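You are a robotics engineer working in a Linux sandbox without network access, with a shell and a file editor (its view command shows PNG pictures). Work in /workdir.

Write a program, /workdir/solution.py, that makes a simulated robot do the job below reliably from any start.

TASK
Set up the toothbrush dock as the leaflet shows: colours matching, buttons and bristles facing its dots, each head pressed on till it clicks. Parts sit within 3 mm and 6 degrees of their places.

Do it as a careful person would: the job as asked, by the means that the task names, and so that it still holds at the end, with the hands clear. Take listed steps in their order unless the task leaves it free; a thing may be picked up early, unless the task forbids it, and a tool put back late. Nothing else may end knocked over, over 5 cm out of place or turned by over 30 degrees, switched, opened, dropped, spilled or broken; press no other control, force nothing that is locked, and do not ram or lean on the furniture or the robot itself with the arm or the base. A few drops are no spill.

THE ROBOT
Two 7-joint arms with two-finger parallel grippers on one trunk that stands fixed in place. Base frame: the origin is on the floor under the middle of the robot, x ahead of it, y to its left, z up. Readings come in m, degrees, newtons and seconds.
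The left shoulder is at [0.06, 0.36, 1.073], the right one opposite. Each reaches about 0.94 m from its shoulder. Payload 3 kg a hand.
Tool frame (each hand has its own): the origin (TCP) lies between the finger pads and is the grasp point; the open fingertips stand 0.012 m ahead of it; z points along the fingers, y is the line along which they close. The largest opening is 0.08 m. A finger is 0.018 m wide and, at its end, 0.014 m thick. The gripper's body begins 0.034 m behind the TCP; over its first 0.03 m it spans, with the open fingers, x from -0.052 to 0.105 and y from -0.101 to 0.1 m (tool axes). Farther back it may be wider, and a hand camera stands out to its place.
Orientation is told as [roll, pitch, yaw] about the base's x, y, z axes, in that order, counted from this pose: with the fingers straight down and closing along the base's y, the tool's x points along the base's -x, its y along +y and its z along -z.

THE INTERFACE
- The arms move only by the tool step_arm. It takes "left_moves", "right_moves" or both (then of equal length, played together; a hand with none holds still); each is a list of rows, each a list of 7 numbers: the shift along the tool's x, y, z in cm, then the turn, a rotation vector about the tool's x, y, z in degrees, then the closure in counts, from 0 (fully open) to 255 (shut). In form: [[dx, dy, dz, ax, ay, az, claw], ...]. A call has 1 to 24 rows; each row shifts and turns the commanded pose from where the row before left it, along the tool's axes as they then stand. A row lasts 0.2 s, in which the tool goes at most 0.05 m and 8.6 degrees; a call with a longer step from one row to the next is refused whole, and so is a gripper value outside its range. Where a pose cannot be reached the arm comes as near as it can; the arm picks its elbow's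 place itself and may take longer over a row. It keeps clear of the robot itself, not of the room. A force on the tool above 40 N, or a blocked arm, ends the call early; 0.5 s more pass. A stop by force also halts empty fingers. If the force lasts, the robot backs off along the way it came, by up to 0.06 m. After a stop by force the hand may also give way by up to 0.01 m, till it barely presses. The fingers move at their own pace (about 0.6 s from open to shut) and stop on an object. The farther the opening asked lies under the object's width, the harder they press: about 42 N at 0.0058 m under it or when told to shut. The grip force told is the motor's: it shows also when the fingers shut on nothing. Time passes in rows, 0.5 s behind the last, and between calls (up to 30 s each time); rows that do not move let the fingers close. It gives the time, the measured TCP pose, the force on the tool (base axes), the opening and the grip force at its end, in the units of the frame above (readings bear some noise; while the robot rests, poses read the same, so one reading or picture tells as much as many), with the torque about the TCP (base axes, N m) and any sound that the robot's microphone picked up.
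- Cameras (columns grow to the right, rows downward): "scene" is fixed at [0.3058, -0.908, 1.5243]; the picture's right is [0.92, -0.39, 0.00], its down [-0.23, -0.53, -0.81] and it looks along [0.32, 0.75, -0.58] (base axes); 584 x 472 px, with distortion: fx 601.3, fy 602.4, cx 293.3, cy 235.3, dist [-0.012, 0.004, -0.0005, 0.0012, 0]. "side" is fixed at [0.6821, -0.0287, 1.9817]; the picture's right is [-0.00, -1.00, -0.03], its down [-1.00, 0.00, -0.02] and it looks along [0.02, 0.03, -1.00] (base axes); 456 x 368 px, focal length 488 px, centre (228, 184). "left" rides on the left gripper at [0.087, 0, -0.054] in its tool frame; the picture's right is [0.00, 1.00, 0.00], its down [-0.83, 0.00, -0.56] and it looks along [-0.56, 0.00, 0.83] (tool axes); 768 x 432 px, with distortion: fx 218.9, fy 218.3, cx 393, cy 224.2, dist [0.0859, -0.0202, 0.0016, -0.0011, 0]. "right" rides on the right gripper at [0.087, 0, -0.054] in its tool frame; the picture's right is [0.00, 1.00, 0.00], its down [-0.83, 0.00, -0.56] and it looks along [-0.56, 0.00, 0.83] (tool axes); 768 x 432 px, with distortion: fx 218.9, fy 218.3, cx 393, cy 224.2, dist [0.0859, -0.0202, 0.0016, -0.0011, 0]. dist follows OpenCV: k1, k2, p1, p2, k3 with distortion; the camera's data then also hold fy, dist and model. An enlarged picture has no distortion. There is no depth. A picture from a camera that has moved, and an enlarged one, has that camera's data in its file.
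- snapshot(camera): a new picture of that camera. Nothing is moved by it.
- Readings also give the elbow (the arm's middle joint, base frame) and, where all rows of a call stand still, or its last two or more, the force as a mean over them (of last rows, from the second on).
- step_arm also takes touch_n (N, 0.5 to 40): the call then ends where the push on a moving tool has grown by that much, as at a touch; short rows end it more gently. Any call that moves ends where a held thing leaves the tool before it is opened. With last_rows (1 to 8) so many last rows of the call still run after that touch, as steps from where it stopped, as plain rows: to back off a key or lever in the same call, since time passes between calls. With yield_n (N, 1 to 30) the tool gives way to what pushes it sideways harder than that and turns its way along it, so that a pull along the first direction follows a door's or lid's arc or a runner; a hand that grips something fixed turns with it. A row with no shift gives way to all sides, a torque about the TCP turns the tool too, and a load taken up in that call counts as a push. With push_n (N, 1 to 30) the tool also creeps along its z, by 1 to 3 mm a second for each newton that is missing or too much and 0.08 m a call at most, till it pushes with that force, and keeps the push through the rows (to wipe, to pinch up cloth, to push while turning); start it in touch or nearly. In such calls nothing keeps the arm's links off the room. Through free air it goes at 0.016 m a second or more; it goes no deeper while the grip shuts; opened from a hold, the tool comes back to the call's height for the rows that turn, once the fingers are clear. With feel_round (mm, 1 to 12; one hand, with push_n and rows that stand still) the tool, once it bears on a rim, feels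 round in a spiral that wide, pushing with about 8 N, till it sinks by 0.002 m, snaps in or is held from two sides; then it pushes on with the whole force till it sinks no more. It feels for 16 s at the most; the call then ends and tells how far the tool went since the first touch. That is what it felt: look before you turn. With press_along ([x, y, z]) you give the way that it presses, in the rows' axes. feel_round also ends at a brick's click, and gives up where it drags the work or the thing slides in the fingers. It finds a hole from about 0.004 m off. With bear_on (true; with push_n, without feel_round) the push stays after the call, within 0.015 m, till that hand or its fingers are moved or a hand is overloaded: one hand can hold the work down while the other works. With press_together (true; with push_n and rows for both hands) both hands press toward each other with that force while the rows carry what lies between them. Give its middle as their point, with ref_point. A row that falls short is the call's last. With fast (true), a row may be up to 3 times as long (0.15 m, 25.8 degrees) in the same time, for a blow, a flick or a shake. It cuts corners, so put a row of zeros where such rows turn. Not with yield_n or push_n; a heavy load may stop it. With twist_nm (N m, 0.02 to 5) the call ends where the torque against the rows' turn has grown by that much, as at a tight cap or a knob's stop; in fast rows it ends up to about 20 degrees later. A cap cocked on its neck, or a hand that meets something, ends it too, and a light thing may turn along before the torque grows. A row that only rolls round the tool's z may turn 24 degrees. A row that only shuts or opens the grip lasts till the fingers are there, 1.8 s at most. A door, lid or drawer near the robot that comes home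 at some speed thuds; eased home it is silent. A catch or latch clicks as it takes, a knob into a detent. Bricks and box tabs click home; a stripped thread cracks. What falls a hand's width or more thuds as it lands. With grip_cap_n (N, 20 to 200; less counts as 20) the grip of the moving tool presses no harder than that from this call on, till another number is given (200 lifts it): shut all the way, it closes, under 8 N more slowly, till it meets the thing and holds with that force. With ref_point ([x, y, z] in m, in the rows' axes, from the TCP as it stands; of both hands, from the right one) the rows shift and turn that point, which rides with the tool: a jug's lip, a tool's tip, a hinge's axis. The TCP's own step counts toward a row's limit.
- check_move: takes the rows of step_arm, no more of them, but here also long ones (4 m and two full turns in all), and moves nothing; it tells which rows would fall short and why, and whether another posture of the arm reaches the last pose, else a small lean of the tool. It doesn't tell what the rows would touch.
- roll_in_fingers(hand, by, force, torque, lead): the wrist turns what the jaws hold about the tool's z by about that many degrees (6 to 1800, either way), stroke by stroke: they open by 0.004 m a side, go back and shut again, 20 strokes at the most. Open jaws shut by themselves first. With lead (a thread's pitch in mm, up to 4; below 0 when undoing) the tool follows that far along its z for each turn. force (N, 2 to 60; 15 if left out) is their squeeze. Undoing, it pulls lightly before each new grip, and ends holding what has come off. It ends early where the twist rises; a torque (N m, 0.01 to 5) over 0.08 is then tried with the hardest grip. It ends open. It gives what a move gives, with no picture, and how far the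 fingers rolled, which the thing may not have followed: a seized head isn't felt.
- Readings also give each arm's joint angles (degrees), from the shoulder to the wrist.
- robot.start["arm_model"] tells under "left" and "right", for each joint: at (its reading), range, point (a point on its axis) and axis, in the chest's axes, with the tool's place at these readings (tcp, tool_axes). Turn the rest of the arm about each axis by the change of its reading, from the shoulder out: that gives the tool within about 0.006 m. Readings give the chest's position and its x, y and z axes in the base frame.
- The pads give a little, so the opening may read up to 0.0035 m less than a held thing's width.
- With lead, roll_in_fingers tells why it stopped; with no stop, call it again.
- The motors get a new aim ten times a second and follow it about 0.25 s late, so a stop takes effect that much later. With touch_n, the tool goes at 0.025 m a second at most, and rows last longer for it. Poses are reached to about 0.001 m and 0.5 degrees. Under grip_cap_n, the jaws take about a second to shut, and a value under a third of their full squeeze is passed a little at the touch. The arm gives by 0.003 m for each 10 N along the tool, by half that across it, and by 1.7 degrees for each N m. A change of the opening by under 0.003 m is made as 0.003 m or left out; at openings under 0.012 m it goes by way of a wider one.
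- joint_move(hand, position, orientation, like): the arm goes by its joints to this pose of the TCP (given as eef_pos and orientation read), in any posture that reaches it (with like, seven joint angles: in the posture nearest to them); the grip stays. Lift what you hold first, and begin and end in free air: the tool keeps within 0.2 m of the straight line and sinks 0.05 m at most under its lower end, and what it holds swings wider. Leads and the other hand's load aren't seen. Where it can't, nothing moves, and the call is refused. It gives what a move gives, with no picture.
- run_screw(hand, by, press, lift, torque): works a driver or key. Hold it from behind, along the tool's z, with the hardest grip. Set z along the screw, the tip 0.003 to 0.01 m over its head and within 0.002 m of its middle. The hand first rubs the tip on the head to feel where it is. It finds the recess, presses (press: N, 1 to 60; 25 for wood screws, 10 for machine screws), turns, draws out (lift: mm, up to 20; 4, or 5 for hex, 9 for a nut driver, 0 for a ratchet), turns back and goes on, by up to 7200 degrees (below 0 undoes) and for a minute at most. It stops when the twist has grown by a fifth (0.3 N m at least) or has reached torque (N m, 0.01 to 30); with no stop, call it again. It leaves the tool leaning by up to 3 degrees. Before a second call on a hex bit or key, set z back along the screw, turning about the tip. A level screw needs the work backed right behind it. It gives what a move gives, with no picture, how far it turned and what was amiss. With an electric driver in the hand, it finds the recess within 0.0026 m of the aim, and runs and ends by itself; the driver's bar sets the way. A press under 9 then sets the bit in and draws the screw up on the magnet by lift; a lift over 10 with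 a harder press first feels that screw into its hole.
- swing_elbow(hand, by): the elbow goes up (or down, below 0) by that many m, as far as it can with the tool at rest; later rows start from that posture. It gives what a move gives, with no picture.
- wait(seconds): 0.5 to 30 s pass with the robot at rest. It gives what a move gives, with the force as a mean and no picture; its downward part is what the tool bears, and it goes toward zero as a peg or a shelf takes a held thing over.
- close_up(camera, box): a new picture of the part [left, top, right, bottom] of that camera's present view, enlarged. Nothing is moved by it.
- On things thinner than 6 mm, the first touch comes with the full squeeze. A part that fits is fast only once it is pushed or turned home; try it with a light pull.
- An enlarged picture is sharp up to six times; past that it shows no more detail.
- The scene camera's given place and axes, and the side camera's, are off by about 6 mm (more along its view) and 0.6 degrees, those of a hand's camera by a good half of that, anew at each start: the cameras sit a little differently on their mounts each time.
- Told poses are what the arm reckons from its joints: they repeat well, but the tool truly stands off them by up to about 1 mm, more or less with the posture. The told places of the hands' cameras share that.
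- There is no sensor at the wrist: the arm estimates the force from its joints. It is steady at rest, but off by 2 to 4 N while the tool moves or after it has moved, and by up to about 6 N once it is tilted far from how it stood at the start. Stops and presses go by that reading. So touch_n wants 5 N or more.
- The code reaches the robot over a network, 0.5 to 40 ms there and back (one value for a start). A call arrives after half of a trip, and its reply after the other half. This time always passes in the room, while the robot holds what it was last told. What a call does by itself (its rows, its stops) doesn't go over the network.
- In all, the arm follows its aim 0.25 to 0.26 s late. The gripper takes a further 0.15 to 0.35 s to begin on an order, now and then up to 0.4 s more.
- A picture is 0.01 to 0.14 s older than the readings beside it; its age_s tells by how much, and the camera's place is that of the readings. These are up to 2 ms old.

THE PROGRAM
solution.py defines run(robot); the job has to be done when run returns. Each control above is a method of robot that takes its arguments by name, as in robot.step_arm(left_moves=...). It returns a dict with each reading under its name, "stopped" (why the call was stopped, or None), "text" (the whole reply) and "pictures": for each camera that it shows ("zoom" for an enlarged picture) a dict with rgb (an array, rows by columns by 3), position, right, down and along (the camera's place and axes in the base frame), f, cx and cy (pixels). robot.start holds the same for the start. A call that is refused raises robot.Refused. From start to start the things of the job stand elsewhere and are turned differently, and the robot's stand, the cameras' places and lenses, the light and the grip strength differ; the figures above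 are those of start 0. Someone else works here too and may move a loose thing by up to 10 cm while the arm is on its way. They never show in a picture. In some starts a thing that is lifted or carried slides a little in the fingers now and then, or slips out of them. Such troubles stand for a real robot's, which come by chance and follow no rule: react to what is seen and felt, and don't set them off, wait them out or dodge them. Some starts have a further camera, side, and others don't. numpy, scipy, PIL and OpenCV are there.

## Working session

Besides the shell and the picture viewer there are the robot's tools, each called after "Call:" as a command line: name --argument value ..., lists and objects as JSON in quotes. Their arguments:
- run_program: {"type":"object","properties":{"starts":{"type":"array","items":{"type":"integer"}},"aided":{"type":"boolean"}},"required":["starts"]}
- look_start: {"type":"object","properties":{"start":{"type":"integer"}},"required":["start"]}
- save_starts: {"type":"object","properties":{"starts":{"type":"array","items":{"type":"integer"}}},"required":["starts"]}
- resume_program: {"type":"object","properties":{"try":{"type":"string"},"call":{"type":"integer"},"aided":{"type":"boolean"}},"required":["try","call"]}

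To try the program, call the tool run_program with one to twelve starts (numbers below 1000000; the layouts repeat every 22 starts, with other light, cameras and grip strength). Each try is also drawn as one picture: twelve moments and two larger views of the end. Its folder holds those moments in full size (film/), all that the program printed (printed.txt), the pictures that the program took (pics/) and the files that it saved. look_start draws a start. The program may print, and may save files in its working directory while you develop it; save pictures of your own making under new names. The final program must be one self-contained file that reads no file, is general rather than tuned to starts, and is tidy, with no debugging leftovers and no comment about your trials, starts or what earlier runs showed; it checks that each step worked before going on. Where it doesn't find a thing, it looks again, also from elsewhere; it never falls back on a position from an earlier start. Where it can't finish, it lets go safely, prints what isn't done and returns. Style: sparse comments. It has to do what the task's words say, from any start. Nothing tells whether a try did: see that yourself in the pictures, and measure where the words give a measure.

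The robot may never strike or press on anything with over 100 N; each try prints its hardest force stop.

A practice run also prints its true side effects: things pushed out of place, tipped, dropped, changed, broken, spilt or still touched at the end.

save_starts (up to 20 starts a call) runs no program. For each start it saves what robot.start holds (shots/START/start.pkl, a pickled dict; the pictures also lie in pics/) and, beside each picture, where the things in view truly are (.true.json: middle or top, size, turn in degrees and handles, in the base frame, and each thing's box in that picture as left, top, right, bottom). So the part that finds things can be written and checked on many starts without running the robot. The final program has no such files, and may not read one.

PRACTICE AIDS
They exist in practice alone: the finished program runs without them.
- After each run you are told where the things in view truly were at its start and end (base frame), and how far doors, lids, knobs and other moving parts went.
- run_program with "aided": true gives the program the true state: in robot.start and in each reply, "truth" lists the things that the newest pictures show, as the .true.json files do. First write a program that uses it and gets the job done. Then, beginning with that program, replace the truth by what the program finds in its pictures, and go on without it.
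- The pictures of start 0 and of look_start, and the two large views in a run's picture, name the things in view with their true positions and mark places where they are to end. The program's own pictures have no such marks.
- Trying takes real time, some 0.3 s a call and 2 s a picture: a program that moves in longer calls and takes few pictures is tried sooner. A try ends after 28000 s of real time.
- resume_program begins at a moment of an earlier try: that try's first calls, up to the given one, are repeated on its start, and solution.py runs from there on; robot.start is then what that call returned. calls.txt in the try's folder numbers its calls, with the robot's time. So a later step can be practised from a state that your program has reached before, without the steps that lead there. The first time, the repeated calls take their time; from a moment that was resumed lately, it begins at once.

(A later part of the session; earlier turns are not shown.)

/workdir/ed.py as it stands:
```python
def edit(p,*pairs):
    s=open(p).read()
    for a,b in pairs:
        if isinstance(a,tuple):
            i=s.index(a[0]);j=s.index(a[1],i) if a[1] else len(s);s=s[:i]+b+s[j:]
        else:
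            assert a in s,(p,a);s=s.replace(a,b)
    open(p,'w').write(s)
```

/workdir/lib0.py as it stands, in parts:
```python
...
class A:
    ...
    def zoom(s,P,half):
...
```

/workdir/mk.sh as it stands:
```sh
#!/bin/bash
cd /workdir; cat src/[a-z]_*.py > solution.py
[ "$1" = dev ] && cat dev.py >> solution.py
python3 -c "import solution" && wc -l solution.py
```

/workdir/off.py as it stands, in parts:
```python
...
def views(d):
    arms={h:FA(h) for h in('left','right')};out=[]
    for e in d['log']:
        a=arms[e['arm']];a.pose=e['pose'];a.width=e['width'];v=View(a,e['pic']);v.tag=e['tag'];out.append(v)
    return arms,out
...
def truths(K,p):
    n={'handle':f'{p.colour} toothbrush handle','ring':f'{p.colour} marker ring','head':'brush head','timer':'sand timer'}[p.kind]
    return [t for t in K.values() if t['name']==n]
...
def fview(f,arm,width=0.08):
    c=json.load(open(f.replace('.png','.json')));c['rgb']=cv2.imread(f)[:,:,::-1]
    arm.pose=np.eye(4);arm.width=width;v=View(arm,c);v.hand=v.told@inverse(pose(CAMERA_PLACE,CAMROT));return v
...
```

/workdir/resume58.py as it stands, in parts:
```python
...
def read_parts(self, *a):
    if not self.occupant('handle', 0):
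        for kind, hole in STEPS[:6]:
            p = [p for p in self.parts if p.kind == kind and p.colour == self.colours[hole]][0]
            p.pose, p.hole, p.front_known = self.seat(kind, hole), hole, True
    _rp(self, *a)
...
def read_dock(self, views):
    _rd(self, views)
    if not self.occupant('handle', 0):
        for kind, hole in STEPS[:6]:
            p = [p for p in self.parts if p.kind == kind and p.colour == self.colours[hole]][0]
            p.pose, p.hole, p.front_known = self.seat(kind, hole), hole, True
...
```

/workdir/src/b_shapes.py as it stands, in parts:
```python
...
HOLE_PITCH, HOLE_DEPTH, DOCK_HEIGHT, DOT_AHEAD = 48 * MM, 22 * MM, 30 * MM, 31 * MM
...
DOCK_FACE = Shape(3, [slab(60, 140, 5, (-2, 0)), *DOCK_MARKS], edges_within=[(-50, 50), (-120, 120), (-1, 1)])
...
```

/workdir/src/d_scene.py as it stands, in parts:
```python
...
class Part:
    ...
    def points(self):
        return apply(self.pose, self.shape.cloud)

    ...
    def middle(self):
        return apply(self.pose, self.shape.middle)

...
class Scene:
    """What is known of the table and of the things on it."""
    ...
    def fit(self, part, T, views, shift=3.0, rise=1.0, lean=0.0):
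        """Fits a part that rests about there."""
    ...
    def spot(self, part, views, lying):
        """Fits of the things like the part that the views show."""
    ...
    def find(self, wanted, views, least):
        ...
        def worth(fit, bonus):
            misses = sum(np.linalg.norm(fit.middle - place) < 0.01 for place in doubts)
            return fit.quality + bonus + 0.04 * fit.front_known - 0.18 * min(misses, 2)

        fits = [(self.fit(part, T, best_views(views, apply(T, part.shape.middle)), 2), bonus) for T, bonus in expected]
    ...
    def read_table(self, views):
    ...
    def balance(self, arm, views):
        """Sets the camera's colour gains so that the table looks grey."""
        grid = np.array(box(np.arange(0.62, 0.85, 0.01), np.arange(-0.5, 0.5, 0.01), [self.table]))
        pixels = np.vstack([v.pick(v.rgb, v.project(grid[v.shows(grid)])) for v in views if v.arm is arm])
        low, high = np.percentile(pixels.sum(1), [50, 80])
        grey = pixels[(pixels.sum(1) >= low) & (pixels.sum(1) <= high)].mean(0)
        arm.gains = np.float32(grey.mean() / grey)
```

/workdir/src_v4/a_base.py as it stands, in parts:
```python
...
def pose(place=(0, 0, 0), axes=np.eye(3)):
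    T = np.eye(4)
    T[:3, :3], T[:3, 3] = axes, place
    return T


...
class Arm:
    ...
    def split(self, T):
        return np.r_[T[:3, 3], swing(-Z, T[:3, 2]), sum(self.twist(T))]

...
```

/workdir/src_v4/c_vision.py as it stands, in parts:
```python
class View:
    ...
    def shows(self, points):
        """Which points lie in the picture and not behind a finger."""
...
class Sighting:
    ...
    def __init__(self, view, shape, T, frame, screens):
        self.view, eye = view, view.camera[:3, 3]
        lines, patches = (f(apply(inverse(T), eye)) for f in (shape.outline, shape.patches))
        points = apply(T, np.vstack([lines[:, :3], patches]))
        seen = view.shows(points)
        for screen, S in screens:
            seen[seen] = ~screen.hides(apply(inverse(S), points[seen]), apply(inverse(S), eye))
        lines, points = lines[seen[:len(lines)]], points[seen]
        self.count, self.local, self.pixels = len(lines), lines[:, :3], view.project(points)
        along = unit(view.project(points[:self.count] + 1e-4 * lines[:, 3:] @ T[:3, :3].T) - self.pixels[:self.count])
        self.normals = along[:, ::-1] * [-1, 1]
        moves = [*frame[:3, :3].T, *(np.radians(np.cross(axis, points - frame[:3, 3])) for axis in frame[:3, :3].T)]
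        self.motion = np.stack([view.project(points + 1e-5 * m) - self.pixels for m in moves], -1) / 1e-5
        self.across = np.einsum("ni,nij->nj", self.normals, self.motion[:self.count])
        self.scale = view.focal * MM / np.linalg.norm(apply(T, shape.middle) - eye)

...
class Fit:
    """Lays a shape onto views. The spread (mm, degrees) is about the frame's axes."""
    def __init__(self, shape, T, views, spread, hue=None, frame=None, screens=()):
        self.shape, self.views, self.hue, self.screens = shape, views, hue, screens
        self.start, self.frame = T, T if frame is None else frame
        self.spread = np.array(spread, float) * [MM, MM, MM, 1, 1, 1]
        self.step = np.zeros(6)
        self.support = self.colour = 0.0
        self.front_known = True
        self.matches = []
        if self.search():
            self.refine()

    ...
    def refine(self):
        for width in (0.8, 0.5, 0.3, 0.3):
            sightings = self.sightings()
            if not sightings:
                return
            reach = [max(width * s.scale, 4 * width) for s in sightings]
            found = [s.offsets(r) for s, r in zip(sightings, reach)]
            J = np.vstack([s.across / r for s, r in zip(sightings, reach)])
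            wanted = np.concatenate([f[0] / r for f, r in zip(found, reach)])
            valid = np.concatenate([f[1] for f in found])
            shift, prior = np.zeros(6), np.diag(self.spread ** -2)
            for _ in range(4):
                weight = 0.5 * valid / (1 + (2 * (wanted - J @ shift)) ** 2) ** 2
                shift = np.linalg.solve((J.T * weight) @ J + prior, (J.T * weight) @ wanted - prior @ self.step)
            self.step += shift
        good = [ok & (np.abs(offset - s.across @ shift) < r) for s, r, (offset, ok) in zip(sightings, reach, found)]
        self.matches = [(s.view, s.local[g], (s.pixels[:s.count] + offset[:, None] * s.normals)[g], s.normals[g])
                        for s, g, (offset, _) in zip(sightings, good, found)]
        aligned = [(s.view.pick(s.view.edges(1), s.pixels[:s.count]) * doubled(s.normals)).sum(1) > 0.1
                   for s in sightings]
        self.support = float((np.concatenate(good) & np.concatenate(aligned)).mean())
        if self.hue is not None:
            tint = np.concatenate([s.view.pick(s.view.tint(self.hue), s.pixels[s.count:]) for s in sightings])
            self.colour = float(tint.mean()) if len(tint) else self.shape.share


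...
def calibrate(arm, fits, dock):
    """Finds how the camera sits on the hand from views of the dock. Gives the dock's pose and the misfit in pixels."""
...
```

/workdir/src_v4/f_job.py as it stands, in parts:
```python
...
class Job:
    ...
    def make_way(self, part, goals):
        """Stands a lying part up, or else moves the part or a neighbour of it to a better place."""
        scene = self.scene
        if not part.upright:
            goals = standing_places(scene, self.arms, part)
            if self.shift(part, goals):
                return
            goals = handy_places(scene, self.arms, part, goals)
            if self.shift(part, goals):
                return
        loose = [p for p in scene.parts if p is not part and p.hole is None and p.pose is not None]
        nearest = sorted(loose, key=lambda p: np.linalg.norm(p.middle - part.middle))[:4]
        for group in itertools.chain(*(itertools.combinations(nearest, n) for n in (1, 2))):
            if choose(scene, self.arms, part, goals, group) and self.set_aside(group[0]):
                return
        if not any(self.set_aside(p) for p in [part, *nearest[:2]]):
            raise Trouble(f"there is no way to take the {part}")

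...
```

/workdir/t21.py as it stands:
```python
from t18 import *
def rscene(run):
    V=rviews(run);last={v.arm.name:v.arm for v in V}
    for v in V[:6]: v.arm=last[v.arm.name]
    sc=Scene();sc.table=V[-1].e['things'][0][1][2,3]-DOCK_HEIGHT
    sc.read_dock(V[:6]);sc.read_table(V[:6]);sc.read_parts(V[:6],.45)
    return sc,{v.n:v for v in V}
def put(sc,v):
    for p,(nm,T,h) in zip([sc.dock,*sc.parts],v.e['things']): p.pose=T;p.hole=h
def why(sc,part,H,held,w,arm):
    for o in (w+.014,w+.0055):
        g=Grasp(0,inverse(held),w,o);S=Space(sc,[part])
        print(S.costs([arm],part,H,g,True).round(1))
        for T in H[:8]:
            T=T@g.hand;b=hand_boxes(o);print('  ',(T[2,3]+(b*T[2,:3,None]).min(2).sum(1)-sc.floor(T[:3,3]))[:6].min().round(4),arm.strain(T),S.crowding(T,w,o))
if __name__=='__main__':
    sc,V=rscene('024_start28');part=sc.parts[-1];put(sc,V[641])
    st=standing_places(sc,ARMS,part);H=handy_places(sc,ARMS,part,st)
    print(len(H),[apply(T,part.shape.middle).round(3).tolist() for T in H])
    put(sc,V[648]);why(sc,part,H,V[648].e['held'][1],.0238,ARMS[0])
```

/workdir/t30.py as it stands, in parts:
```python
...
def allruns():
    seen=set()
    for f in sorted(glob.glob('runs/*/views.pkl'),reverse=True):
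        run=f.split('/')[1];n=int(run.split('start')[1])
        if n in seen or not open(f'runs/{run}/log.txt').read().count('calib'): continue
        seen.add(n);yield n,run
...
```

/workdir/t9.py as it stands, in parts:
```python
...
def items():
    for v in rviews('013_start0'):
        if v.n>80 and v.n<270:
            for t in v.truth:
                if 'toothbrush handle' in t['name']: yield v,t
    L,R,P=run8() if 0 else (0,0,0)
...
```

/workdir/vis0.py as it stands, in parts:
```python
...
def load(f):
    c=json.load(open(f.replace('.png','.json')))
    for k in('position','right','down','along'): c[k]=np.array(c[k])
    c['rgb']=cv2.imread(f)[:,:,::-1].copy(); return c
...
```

View /tmp/m.png

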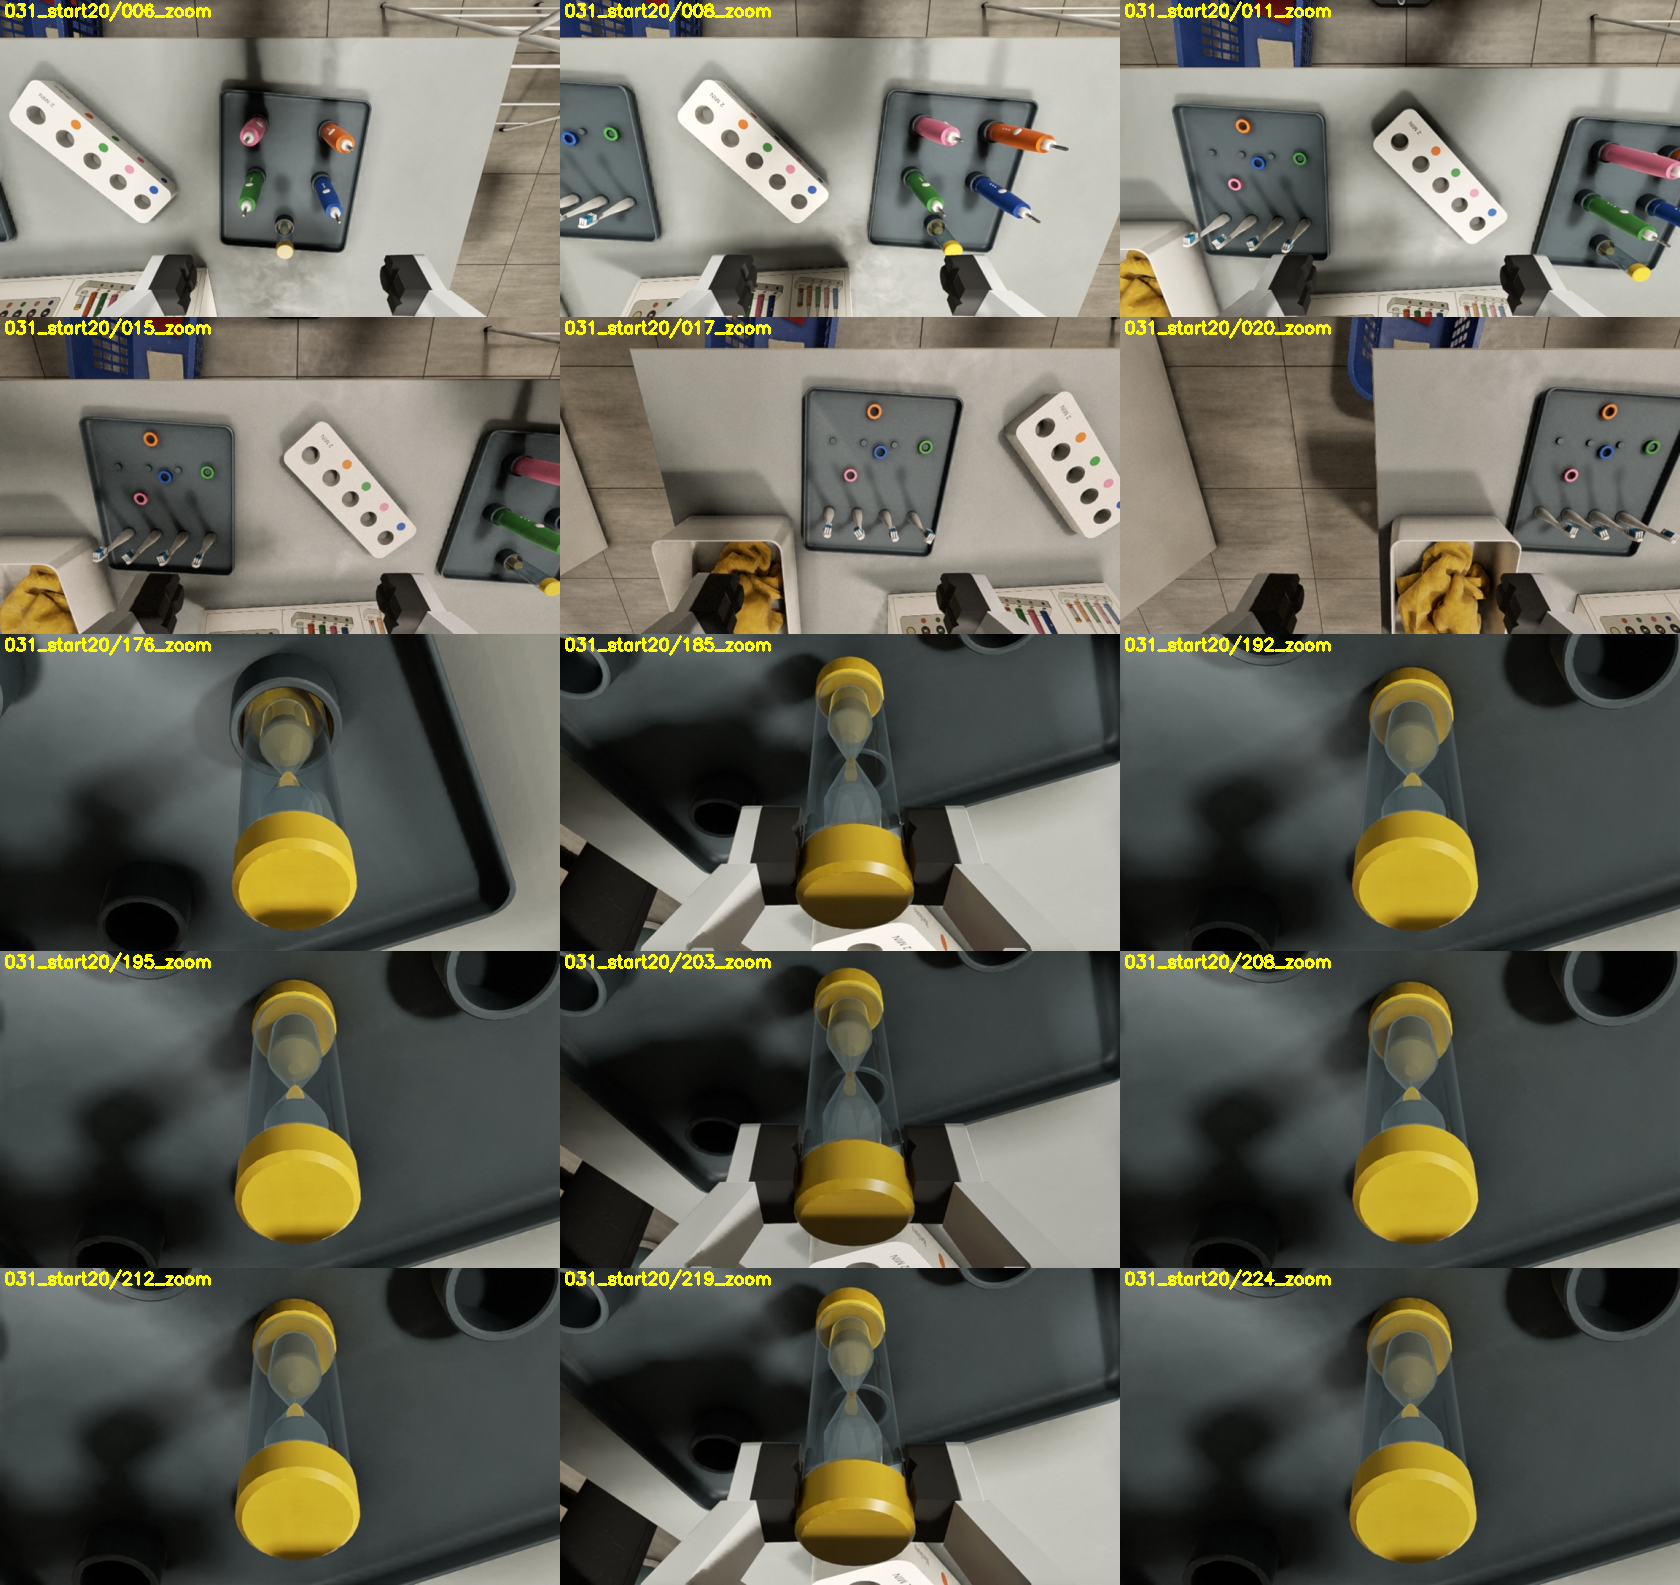

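```bash
cd /workdir && cat > t35.py <<'E'
from t21 import *
def replay(run):
    L,R=FA('left'),FA('right');F=sorted(glob.glob(f'runs/{run}/pics/*zoom.png'))
    V=[fview(f,a) for f,a in zip(F,[L]*3+[R]*7+[L]*4)];S=V[:6];sc=Scene()
    for a in(L,R): sc.balance(a,S)
    sc.read_dock(S)
    for a,C in((R,V[6:10]),(L,V[10:14])):
        dock=sc.dock.pose
        for spread in ((5, 5, 4, 0.5, 0.5, 1.5), (1, 1, 1, 0.3, 0.3, 0.5)):
            dock,m=calibrate(a,[Fit(DOCK_FACE,dock,[v],spread) for v in C],dock)
        sc.dock.pose,a.table=dock,dock[2,3]-DOCK_HEIGHT
    sc.table=(L.table+R.table)/2;sc.read_table(S)
    return sc,S
if __name__=='__main__':
    sc,S=replay('031_start20');sc.read_parts(S,.52)
    print(sc.front,[T[:3,3].round(3) for s,T in sc.fixtures])
    for p in sc.parts: print(p,p.pose[:3,3].round(3),p.upright)
    for p in sc.parts[4:8]:
        print(p,[(f.middle.round(3).tolist(),round(f.support,2),round(f.colour,2),len(f.views)) for f in sc.spot(p,S,False) if f.quality>.3])
        print('  lying',[(f.middle.round(3).tolist(),round(f.support,2),round(f.colour,2),len(f.views)) for f in sc.spot(p,S,True) if f.quality>.45])
E
python3 t35.py
```

```text
0.514 [array([0.87 , 0.063, 0.74 ]), array([ 0.917, -0.485,  0.74 ])]
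blue handle [0.727 0.423 0.746] True
pink handle [0.634 0.32  0.746] True
green handle [0.718 0.314 0.746] True
orange handle [0.643 0.43  0.746] True
blue ring [ 0.655 -0.239  0.746] True
pink ring [ 0.692 -0.285  0.746] True
green ring [ 0.647 -0.169  0.746] True
orange ring [0.645 0.441 0.746] True
head [ 0.766 -0.177  0.749] True
head [ 0.761 -0.273  0.75 ] True
head [ 0.763 -0.225  0.748] True
head [ 0.757 -0.321  0.749] True
timer [0.808 0.362 0.746] True
blue ring [([0.655, -0.239, 0.75], 0.93, 0.99, 3)]
  lying [([0.651, -0.233, 0.757], 0.53, 0.85, 3), ([0.654, -0.236, 0.755], 0.48, 0.91, 3), ([0.653, -0.234, 0.758], 0.51, 0.92, 3), ([0.654, -0.238, 0.756], 0.48, 0.9, 3), ([0.654, -0.238, 0.756], 0.48, 0.91, 3), ([0.653, -0.239, 0.756], 0.56, 0.89, 3), ([0.654, -0.238, 0.756], 0.48, 0.9, 3), ([0.653, -0.239, 0.756], 0.57, 0.89, 3), ([0.653, -0.239, 0.756], 0.57, 0.92, 3), ([0.653, -0.239, 0.756], 0.51, 0.89, 3), ([0.653, -0.239, 0.756], 0.55, 0.9, 3), ([0.653, -0.239, 0.756], 0.58, 0.89, 3), ([0.653, -0.239, 0.755], 0.58, 0.89, 3), ([0.654, -0.239, 0.755], 0.57, 0.88, 3), ([0.653, -0.239, 0.756], 0.56, 0.9, 3)]
pink ring [([0.692, -0.285, 0.75], 0.93, 0.9, 3)]
  lying [([0.692, -0.285, 0.754], 0.5, 0.83, 3), ([0.692, -0.285, 0.755], 0.52, 0.82, 3), ([0.692, -0.285, 0.754], 0.52, 0.84, 3), ([0.692, -0.285, 0.755], 0.51, 0.83, 3), ([0.692, -0.287, 0.755], 0.53, 0.85, 3), ([0.691, -0.288, 0.756], 0.52, 0.85, 3), ([0.691, -0.287, 0.756], 0.52, 0.83, 3), ([0.692, -0.287, 0.755], 0.51, 0.83, 3), ([0.691, -0.287, 0.756], 0.53, 0.85, 3), ([0.691, -0.287, 0.755], 0.52, 0.84, 3)]
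green ring [([0.647, -0.169, 0.75], 0.94, 0.99, 3)]
  lying [([0.646, -0.169, 0.755], 0.59, 0.85, 3), ([0.645, -0.168, 0.756], 0.61, 0.85, 3), ([0.647, -0.169, 0.754], 0.61, 0.87, 3), ([0.646, -0.168, 0.756], 0.63, 0.85, 3), ([0.646, -0.17, 0.754], 0.62, 0.85, 3), ([0.647, -0.17, 0.755], 0.63, 0.85, 3)]
orange ring [([0.595, -0.25, 0.75], 0.89, 0.97, 3)]
  lying [([0.595, -0.251, 0.755], 0.57, 0.87, 3), ([0.595, -0.251, 0.755], 0.57, 0.86, 3), ([0.595, -0.251, 0.755], 0.52, 0.85, 3), ([0.595, -0.251, 0.755], 0.57, 0.86, 3), ([0.595, -0.251, 0.755], 0.57, 0.87, 3), ([0.595, -0.251, 0.755], 0.54, 0.86, 3), ([0.594, -0.251, 0.755], 0.55, 0.84, 3), ([0.595, -0.251, 0.755], 0.57, 0.86, 3), ([0.595, -0.251, 0.755], 0.57, 0.87, 3), ([0.594, -0.251, 0.755], 0.55, 0.83, 3), ([0.595, -0.251, 0.755], 0.58, 0.86, 3), ([0.595, -0.251, 0.755], 0.54, 0.85, 3)]
```

```bash
cd /workdir && python3 - <<'E'
from ed import edit
edit('src/c_vision.py',
('''        seen = view.shows(points)
        for screen''','''        seen = view.shows(points)
        framed = seen.sum()
        for screen'''),
('''        lines, points = lines[seen[:len(lines)]], points[seen]
''','''        lines, points, self.exposed = lines[seen[:len(lines)]], points[seen], seen.sum() / max(framed, 1)
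'''),
('''        self.support = self.colour = 0.0
''','''        self.support = self.colour = self.exposed = 0.0
'''),
('''        if self.hue is not None:
            tint = np''','''        self.exposed = max(s.exposed for s in sightings)
        if self.hue is not None:
            tint = np'''))
E
cat > t36.py <<'E'
from t35 import *
from t30 import first,allruns
_spot=Scene.spot;FOUND={}
def spot(s,part,views,lying):
    r=_spot(s,part,views,lying);FOUND.setdefault(str(part),[]).extend(r);return r
Scene.spot=spot
runs=sorted(r.split('/')[1] for r in glob.glob('runs/031_*')+glob.glob('runs/030_*')+glob.glob('runs/028_*')+glob.glob('runs/027_*'))[::-1]
for run in runs[int(sys.argv[1])::2]:
    FOUND.clear();sc,S=replay(run);sc.read_parts(S,.52);tr=[];fa=[]
    for nm,fits in FOUND.items():
        P=[p for p in sc.parts if str(p)==nm]
        for f in fits:
            d=min(np.linalg.norm(f.middle-p.middle) for p in P);e=(round(f.quality,2),round(float(f.exposed),2),len(f.matches),nm)
            if d<1e-6: tr.append(e)
            elif d>.016: fa.append(e+(f.middle[:2].round(2).tolist(),))
    print(run[9:],'weak',min(tr),'hid',min(e[1] for e in tr),'false',sorted(fa)[::-1][:2],flush=True)
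E
export OMP_NUM_THREADS=1 OPENBLAS_NUM_THREADS=1; (timeout 560 python3 t36.py 0 > /tmp/b0.txt &) ; timeout 560 python3 t36.py 1 > /tmp/b1.txt; sleep 10; cat /tmp/b0.txt /tmp/b1.txt
```

```text
21 weak (0.79, 1.0, 2, 'timer') hid 1.0 false [(0.4, 1.0, 1, 'timer', [0.57, 0.69]), (0.3, 0.56, 2, 'orange handle', [0.86, -0.6])]
1337 weak (0.7, 1.0, 3, 'timer') hid 1.0 false [(0.27, 0.48, 2, 'orange handle', [0.89, -0.6]), (0.19, 1.0, 3, 'pink ring', [0.72, -0.17])]
1277 weak (0.71, 1.0, 3, 'green handle') hid 1.0 false [(0.52, 0.34, 1, 'orange handle', [0.85, -0.55]), (0.4, 0.34, 2, 'orange handle', [0.85, -0.56])]
1225 weak (0.74, 1.0, 3, 'timer') hid 1.0 false [(0.46, 0.27, 1, 'orange handle', [0.9, -0.47]), (0.39, 0.25, 1, 'orange handle', [0.9, -0.5])]
1175 weak (0.66, 1.0, 3, 'timer') hid 1.0 false [(0.36, 1.0, 2, 'timer', [0.7, 0.56]), (0.29, 0.34, 2, 'orange handle', [0.86, -0.56])]
1125 weak (0.68, 1.0, 3, 'timer') hid 1.0 false [(0.47, 0.27, 3, 'orange ring', [0.63, 0.38]), (0.24, 0.33, 1, 'orange handle', [0.86, -0.55])]
141 weak (0.7, 1.0, 3, 'timer') hid 1.0 false [(0.41, 0.45, 2, 'orange handle', [0.85, -0.55]), (0.41, 0.45, 2, 'orange handle', [0.85, -0.55])]
135 weak (0.76, 1.0, 3, 'timer') hid 1.0 false [(0.92, 0.12, 3, 'orange ring', [0.63, 0.38]), (0.59, 0.39, 2, 'head', [0.62, 0.38])]
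128 weak (0.7, 1.0, 3, 'timer') hid 1.0 false [(0.43, 0.35, 2, 'orange handle', [0.81, -0.52]), (0.42, 0.34, 1, 'orange handle', [0.86, -0.51])]
125 weak (0.75, 1.0, 3, 'head') hid 1.0 false [(0.39, 0.28, 1, 'orange handle', [0.89, -0.47]), (0.34, 0.31, 1, 'orange handle', [0.88, -0.47])]
123 weak (0.66, 1.0, 3, 'head') hid 1.0 false [(0.26, 1.0, 2, 'timer', [0.72, 0.56]), (0.14, 1.0, 3, 'pink ring', [0.8, -0.09])]
121 weak (0.71, 1.0, 3, 'head') hid 1.0 false [(0.43, 0.34, 2, 'orange handle', [0.85, -0.56]), (0.43, 0.31, 2, 'pink ring', [0.67, 0.13])]
58 weak (0.63, 1.0, 3, 'timer') hid 1.0 false [(0.43, 0.32, 1, 'orange handle', [0.88, -0.55]), (0.25, 1.0, 2, 'timer', [0.71, 0.55])]
119 weak (0.67, 1.0, 3, 'timer') hid 1.0 false [(0.35, 0.34, 2, 'orange handle', [0.86, -0.56]), (0.33, 0.34, 2, 'orange handle', [0.86, -0.56])]
117 weak (0.65, 1.0, 3, 'head') hid 1.0 false [(0.64, 0.19, 1, 'orange handle', [0.91, -0.61]), (0.52, 0.34, 1, 'orange handle', [0.86, -0.5])]
115 weak (0.56, 1.0, 3, 'timer') hid 1.0 false [(0.35, 1.0, 3, 'timer', [0.92, 0.36]), (0.33, 1.0, 3, 'timer', [0.93, 0.36])]
113 weak (0.77, 1.0, 3, 'head') hid 1.0 false [(0.38, 0.34, 2, 'orange handle', [0.84, -0.47]), (0.29, 0.34, 2, 'orange handle', [0.82, -0.52])]
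111 weak (0.66, 1.0, 3, 'timer') hid 1.0 false [(0.52, 0.33, 1, 'orange handle', [0.87, -0.56]), (0.4, 0.34, 2, 'orange handle', [0.86, -0.56])]
82 weak (0.69, 1.0, 3, 'head') hid 1.0 false [(0.54, 0.28, 1, 'orange handle', [0.9, -0.47]), (0.39, 0.34, 1, 'orange handle', [0.84, -0.48])]
76 weak (0.74, 1.0, 3, 'timer') hid 1.0 false [(0.82, 0.15, 1, 'orange ring', [0.66, 0.4]), (0.41, 1.0, 3, 'timer', [0.83, 0.34])]
63 weak (0.65, 1.0, 3, 'pink ring') hid 1.0 false [(0.62, 0.25, 2, 'orange ring', [0.68, 0.39]), (0.42, 0.26, 1, 'orange handle', [0.9, -0.46])]
53 weak (0.74, 1.0, 3, 'head') hid 1.0 false [(0.49, 0.33, 1, 'orange handle', [0.88, -0.55]), (0.37, 0.39, 2, 'orange handle', [0.85, -0.55])]
40 weak (0.69, 1.0, 3, 'head') hid 1.0 false [(0.4, 0.2, 1, 'orange handle', [0.91, -0.6]), (0.34, 0.34, 1, 'orange handle', [0.86, -0.5])]
33 weak (0.64, 1.0, 2, 'timer') hid 1.0 false [(0.45, 0.34, 2, 'orange handle', [0.86, -0.56]), (0.42, 0.44, 2, 'orange handle', [0.85, -0.55])]
20 weak (0.73, 1.0, 3, 'timer') hid 0.1 false [(0.89, 1.0, 3, 'orange ring', [0.59, -0.25]), (0.36, 0.34, 1, 'orange handle', [0.85, -0.56])]
1302 weak (0.69, 1.0, 3, 'timer') hid 1.0 false [(0.26, 0.25, 1, 'orange handle', [0.89, -0.51]), (0.15, 1.0, 3, 'pink ring', [0.73, 0.02])]
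1250 weak (0.59, 1.0, 3, 'head') hid 1.0 false [(0.5, 0.15, 1, 'head', [0.86, -0.5]), (0.46, 1.0, 3, 'head', [0.79, -0.46])]
1200 weak (0.67, 1.0, 3, 'head') hid 1.0 false [(0.78, 0.13, 3, 'orange ring', [0.67, 0.4]), (0.49, 0.28, 1, 'orange handle', [0.89, -0.47])]
1150 weak (0.78, 1.0, 3, 'head') hid 1.0 false [(0.41, 0.33, 2, 'orange handle', [0.86, -0.47]), (0.4, 0.34, 2, 'orange handle', [0.85, -0.46])]
1100 weak (0.57, 1.0, 3, 'timer') hid 1.0 false [(0.42, 0.27, 1, 'orange handle', [0.89, -0.47]), (0.38, 0.33, 1, 'orange handle', [0.85, -0.48])]
139 weak (0.74, 1.0, 3, 'head') hid 1.0 false [(0.33, 0.34, 1, 'orange handle', [0.85, -0.5]), (0.25, 0.16, 1, 'orange handle', [0.91, -0.61])]
129 weak (0.66, 1.0, 3, 'timer') hid 1.0 false [(0.51, 0.29, 1, 'orange handle', [0.89, -0.47]), (0.16, 0.31, 1, 'orange handle', [0.89, -0.55])]
126 weak (0.67, 1.0, 3, 'timer') hid 1.0 false [(0.36, 0.24, 1, 'orange handle', [0.9, -0.47]), (0.28, 0.23, 1, 'orange handle', [0.9, -0.5])]
124 weak (0.67, 1.0, 3, 'head') hid 1.0 false [(0.26, 0.36, 2, 'green ring', [0.76, 0.17]), (0.21, 1.0, 2, 'orange ring', [0.74, 0.6])]
122 weak (0.62, 1.0, 3, 'timer') hid 0.41 false [(0.61, 0.18, 2, 'orange ring', [0.67, 0.4]), (0.6, 1.0, 3, 'head', [0.82, -0.32])]
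120 weak (0.66, 1.0, 3, 'timer') hid 1.0 false [(0.52, 0.34, 1, 'orange handle', [0.85, -0.56]), (0.4, 0.23, 2, 'orange handle', [0.91, -0.42])]
127 weak (0.66, 1.0, 3, 'timer') hid 1.0 false [(0.37, 0.46, 1, 'orange handle', [0.9, -0.6]), (0.18, 1.0, 3, 'pink ring', [0.72, -0.17])]
118 weak (0.7, 1.0, 3, 'blue ring') hid 1.0 false [(0.38, 0.34, 1, 'orange handle', [0.86, -0.5]), (0.19, 0.33, 2, 'orange handle', [0.87, -0.59])]
116 weak (0.68, 1.0, 3, 'green handle') hid 1.0 false [(0.41, 0.25, 1, 'orange handle', [0.91, -0.46]), (0.35, 0.34, 2, 'orange handle', [0.84, -0.47])]
114 weak (0.67, 1.0, 3, 'green handle') hid 1.0 false [(0.15, 1.0, 3, 'green ring', [0.71, -0.03]), (0.14, 1.0, 2, 'timer', [0.72, 0.58])]
112 weak (0.64, 1.0, 3, 'head') hid 1.0 false [(0.38, 0.27, 1, 'orange handle', [0.91, -0.46]), (0.18, 1.0, 2, 'timer', [0.57, -0.64])]
110 weak (0.7, 1.0, 3, 'head') hid 1.0 false [(0.31, 0.26, 2, 'orange handle', [0.9, -0.46]), (0.23, 0.42, 2, 'timer', [0.87, -0.62])]
78 weak (0.67, 1.0, 3, 'timer') hid 1.0 false [(0.6, 0.24, 3, 'orange ring', [0.68, 0.4]), (0.37, 0.29, 1, 'orange handle', [0.9, -0.47])]
72 weak (0.67, 1.0, 3, 'timer') hid 1.0 false [(0.33, 0.34, 2, 'orange handle', [0.86, -0.46]), (0.28, 0.34, 2, 'orange handle', [0.82, -0.52])]
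58 weak (0.68, 1.0, 3, 'timer') hid 1.0 false [(0.41, 0.33, 1, 'orange handle', [0.87, -0.56]), (0.27, 1.0, 2, 'orange handle', [0.94, -0.12])]
46 weak (0.69, 1.0, 3, 'timer') hid 1.0 false [(0.39, 0.29, 1, 'orange handle', [0.9, -0.46]), (0.13, 1.0, 3, 'orange ring', [0.76, -0.08])]
39 weak (0.69, 1.0, 3, 'timer') hid 1.0 false [(0.25, 1.0, 2, 'timer', [0.72, 0.53]), (0.18, 1.0, 3, 'pink ring', [0.72, -0.17])]
30 weak (0.69, 1.0, 3, 'head') hid 1.0 false [(0.56, 0.2, 1, 'orange handle', [0.91, -0.61]), (0.45, 0.33, 1, 'orange handle', [0.88, -0.51])]
```

```bash
cd /workdir && python3 - <<'E'
from ed import edit
edit('src/d_scene.py',
('''            return fit.quality + bonus + 0.04 * fit.front_known - 0.18 * min(misses, 2)
''','''            hidden = max(0.65 - fit.exposed, 0)
            return fit.quality + bonus + 0.04 * fit.front_known - 0.18 * min(misses, 2) - hidden
'''))
edit('src/f_job.py',
('''        loose = [p for p in scene.parts if p is not part and p.hole is None and p.pose is not None]
        nearest = sorted(loose, key=lambda p: np.linalg.norm(p.middle - part.middle))[:4]
''','''        apart = {p: np.linalg.norm(p.middle - part.middle) for p in scene.parts
                 if p is not part and p.hole is None and p.pose is not None}
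        nearest = sorted(apart, key=apart.get)[:4]
'''),
('''for p in [part, *nearest[:2]]):''','''for p in [part] + [p for p in nearest if apart[p] < 0.1]):'''))
E
awk 'length>120' src/*.py
cat > t36.py <<'E'
from t35 import *
from t30 import first,allruns
TR={}
for n,run in allruns(): TR.setdefault(n%22,run)
runs=sorted(r.split('/')[1] for r in glob.glob('runs/031_*')+glob.glob('runs/030_*')+glob.glob('runs/028_*')+glob.glob('runs/027_*'))[::-1]
for run in runs[int(sys.argv[1])::2]:
    n=int(run[9:])%22;sc,S=replay(run);sc.read_parts(S,.52)
    if n>19: print(n,[(str(p),p.pose[:2,3].round(3).tolist()) for p in sc.parts[4:12]]);continue
    tr=[t for e in pickle.load(open(f'runs/{TR[n]}/views.pkl','rb'))[:6] for t in e['truth']]
    worst=[]
    for again in range(2):
        E=[]
        for p in sc.parts:
            T=truths(dict(enumerate(tr)),p)
            E.append((999 if p.pose is None else round(1000*min(float(np.linalg.norm(p.middle[:2]-t['centre'][:2])) for t in T),1),str(p)))
        worst.append(max(E))
        if not again: sc.read_parts(S,.52)
    print(run[9:],worst,flush=True)
E
export OMP_NUM_THREADS=1 OPENBLAS_NUM_THREADS=1; (timeout 560 python3 t36.py 0 > /tmp/b0.txt &) ; timeout 560 python3 t36.py 1 > /tmp/b1.txt; sleep 15; cat /tmp/b0.txt /tmp/b1.txt
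```

```text
21 [('blue ring', [0.6, -0.492]), ('pink ring', [0.705, -0.411]), ('green ring', [0.644, -0.363]), ('orange ring', [0.7, -0.479]), ('head', [0.765, -0.409]), ('head', [0.764, -0.361]), ('head', [0.767, -0.505]), ('head', [0.766, -0.457])]
1337 [(1.5, 'blue handle'), (1.5, 'blue handle')]
1277 [(1.8, 'head'), (1.9, 'head')]
1225 [(1.8, 'head'), (1.8, 'head')]
1175 [(1.6, 'green ring'), (1.6, 'green ring')]
1125 [(1.4, 'orange ring'), (1.4, 'orange ring')]
141 [(1.3, 'head'), (1.2, 'head')]
135 [(1.3, 'head'), (1.2, 'head')]
128 [(1.4, 'head'), (1.4, 'head')]
125 [(2.5, 'green handle'), (2.5, 'green handle')]
123 [(2.3, 'head'), (2.3, 'head')]
121 [(2.2, 'timer'), (1.7, 'timer')]
58 [(1.3, 'green ring'), (1.3, 'green ring')]
119 [(1.6, 'orange ring'), (1.7, 'blue ring')]
117 [(3.3, 'head'), (3.3, 'head')]
20 [('blue ring', [0.655, -0.239]), ('pink ring', [0.692, -0.285]), ('green ring', [0.647, -0.169]), ('orange ring', [0.595, -0.25]), ('head', [0.766, -0.177]), ('head', [0.761, -0.273]), ('head', [0.763, -0.225]), ('head', [0.757, -0.321])]
1302 [(1.4, 'green ring'), (1.4, 'green ring')]
1250 [(4.0, 'head'), (4.2, 'head')]
1200 [(2.0, 'timer'), (2.0, 'timer')]
1150 [(2.4, 'pink ring'), (2.5, 'pink ring')]
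1100 [(5.9, 'blue handle'), (5.6, 'blue handle')]
139 [(1.2, 'blue ring'), (1.2, 'blue ring')]
129 [(1.3, 'pink ring'), (1.2, 'green handle')]
126 [(1.9, 'head'), (1.3, 'head')]
124 [(2.1, 'orange ring'), (2.1, 'orange ring')]
122 [(1.3, 'orange ring'), (1.3, 'orange ring')]
120 [(1.8, 'head'), (1.8, 'head')]
127 [(2.5, 'head'), (2.5, 'head')]
118 [(1.1, 'orange ring'), (1.2, 'blue handle')]
```

```bash
cd /workdir && ./mk.sh && cp solution.py final_v2.py && diff final_v1.py final_v2.py
```

```text
1593 solution.py
458a459
>         framed = seen.sum()
461c462
<         lines, points = lines[seen[:len(lines)]], points[seen]
---
>         lines, points, self.exposed = lines[seen[:len(lines)]], points[seen], seen.sum() / max(framed, 1)
502c503
<         self.support = self.colour = 0.0
---
>         self.support = self.colour = self.exposed = 0.0
565a567
>         self.exposed = max(s.exposed for s in sightings)
839c841,842
<             return fit.quality + bonus + 0.04 * fit.front_known - 0.18 * min(misses, 2)
---
>             hidden = max(0.65 - fit.exposed, 0)
>             return fit.quality + bonus + 0.04 * fit.front_known - 0.18 * min(misses, 2) - hidden
1492,1493c1495,1497
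<         loose = [p for p in scene.parts if p is not part and p.hole is None and p.pose is not None]
<         nearest = sorted(loose, key=lambda p: np.linalg.norm(p.middle - part.middle))[:4]
---
>         apart = {p: np.linalg.norm(p.middle - part.middle) for p in scene.parts
>                  if p is not part and p.hole is None and p.pose is not None}
>         nearest = sorted(apart, key=apart.get)[:4]
1497c1501
<         if not any(self.set_aside(p) for p in [part, *nearest[:2]]):
---
>         if not any(self.set_aside(p) for p in [part] + [p for p in nearest if apart[p] < 0.1]):
```

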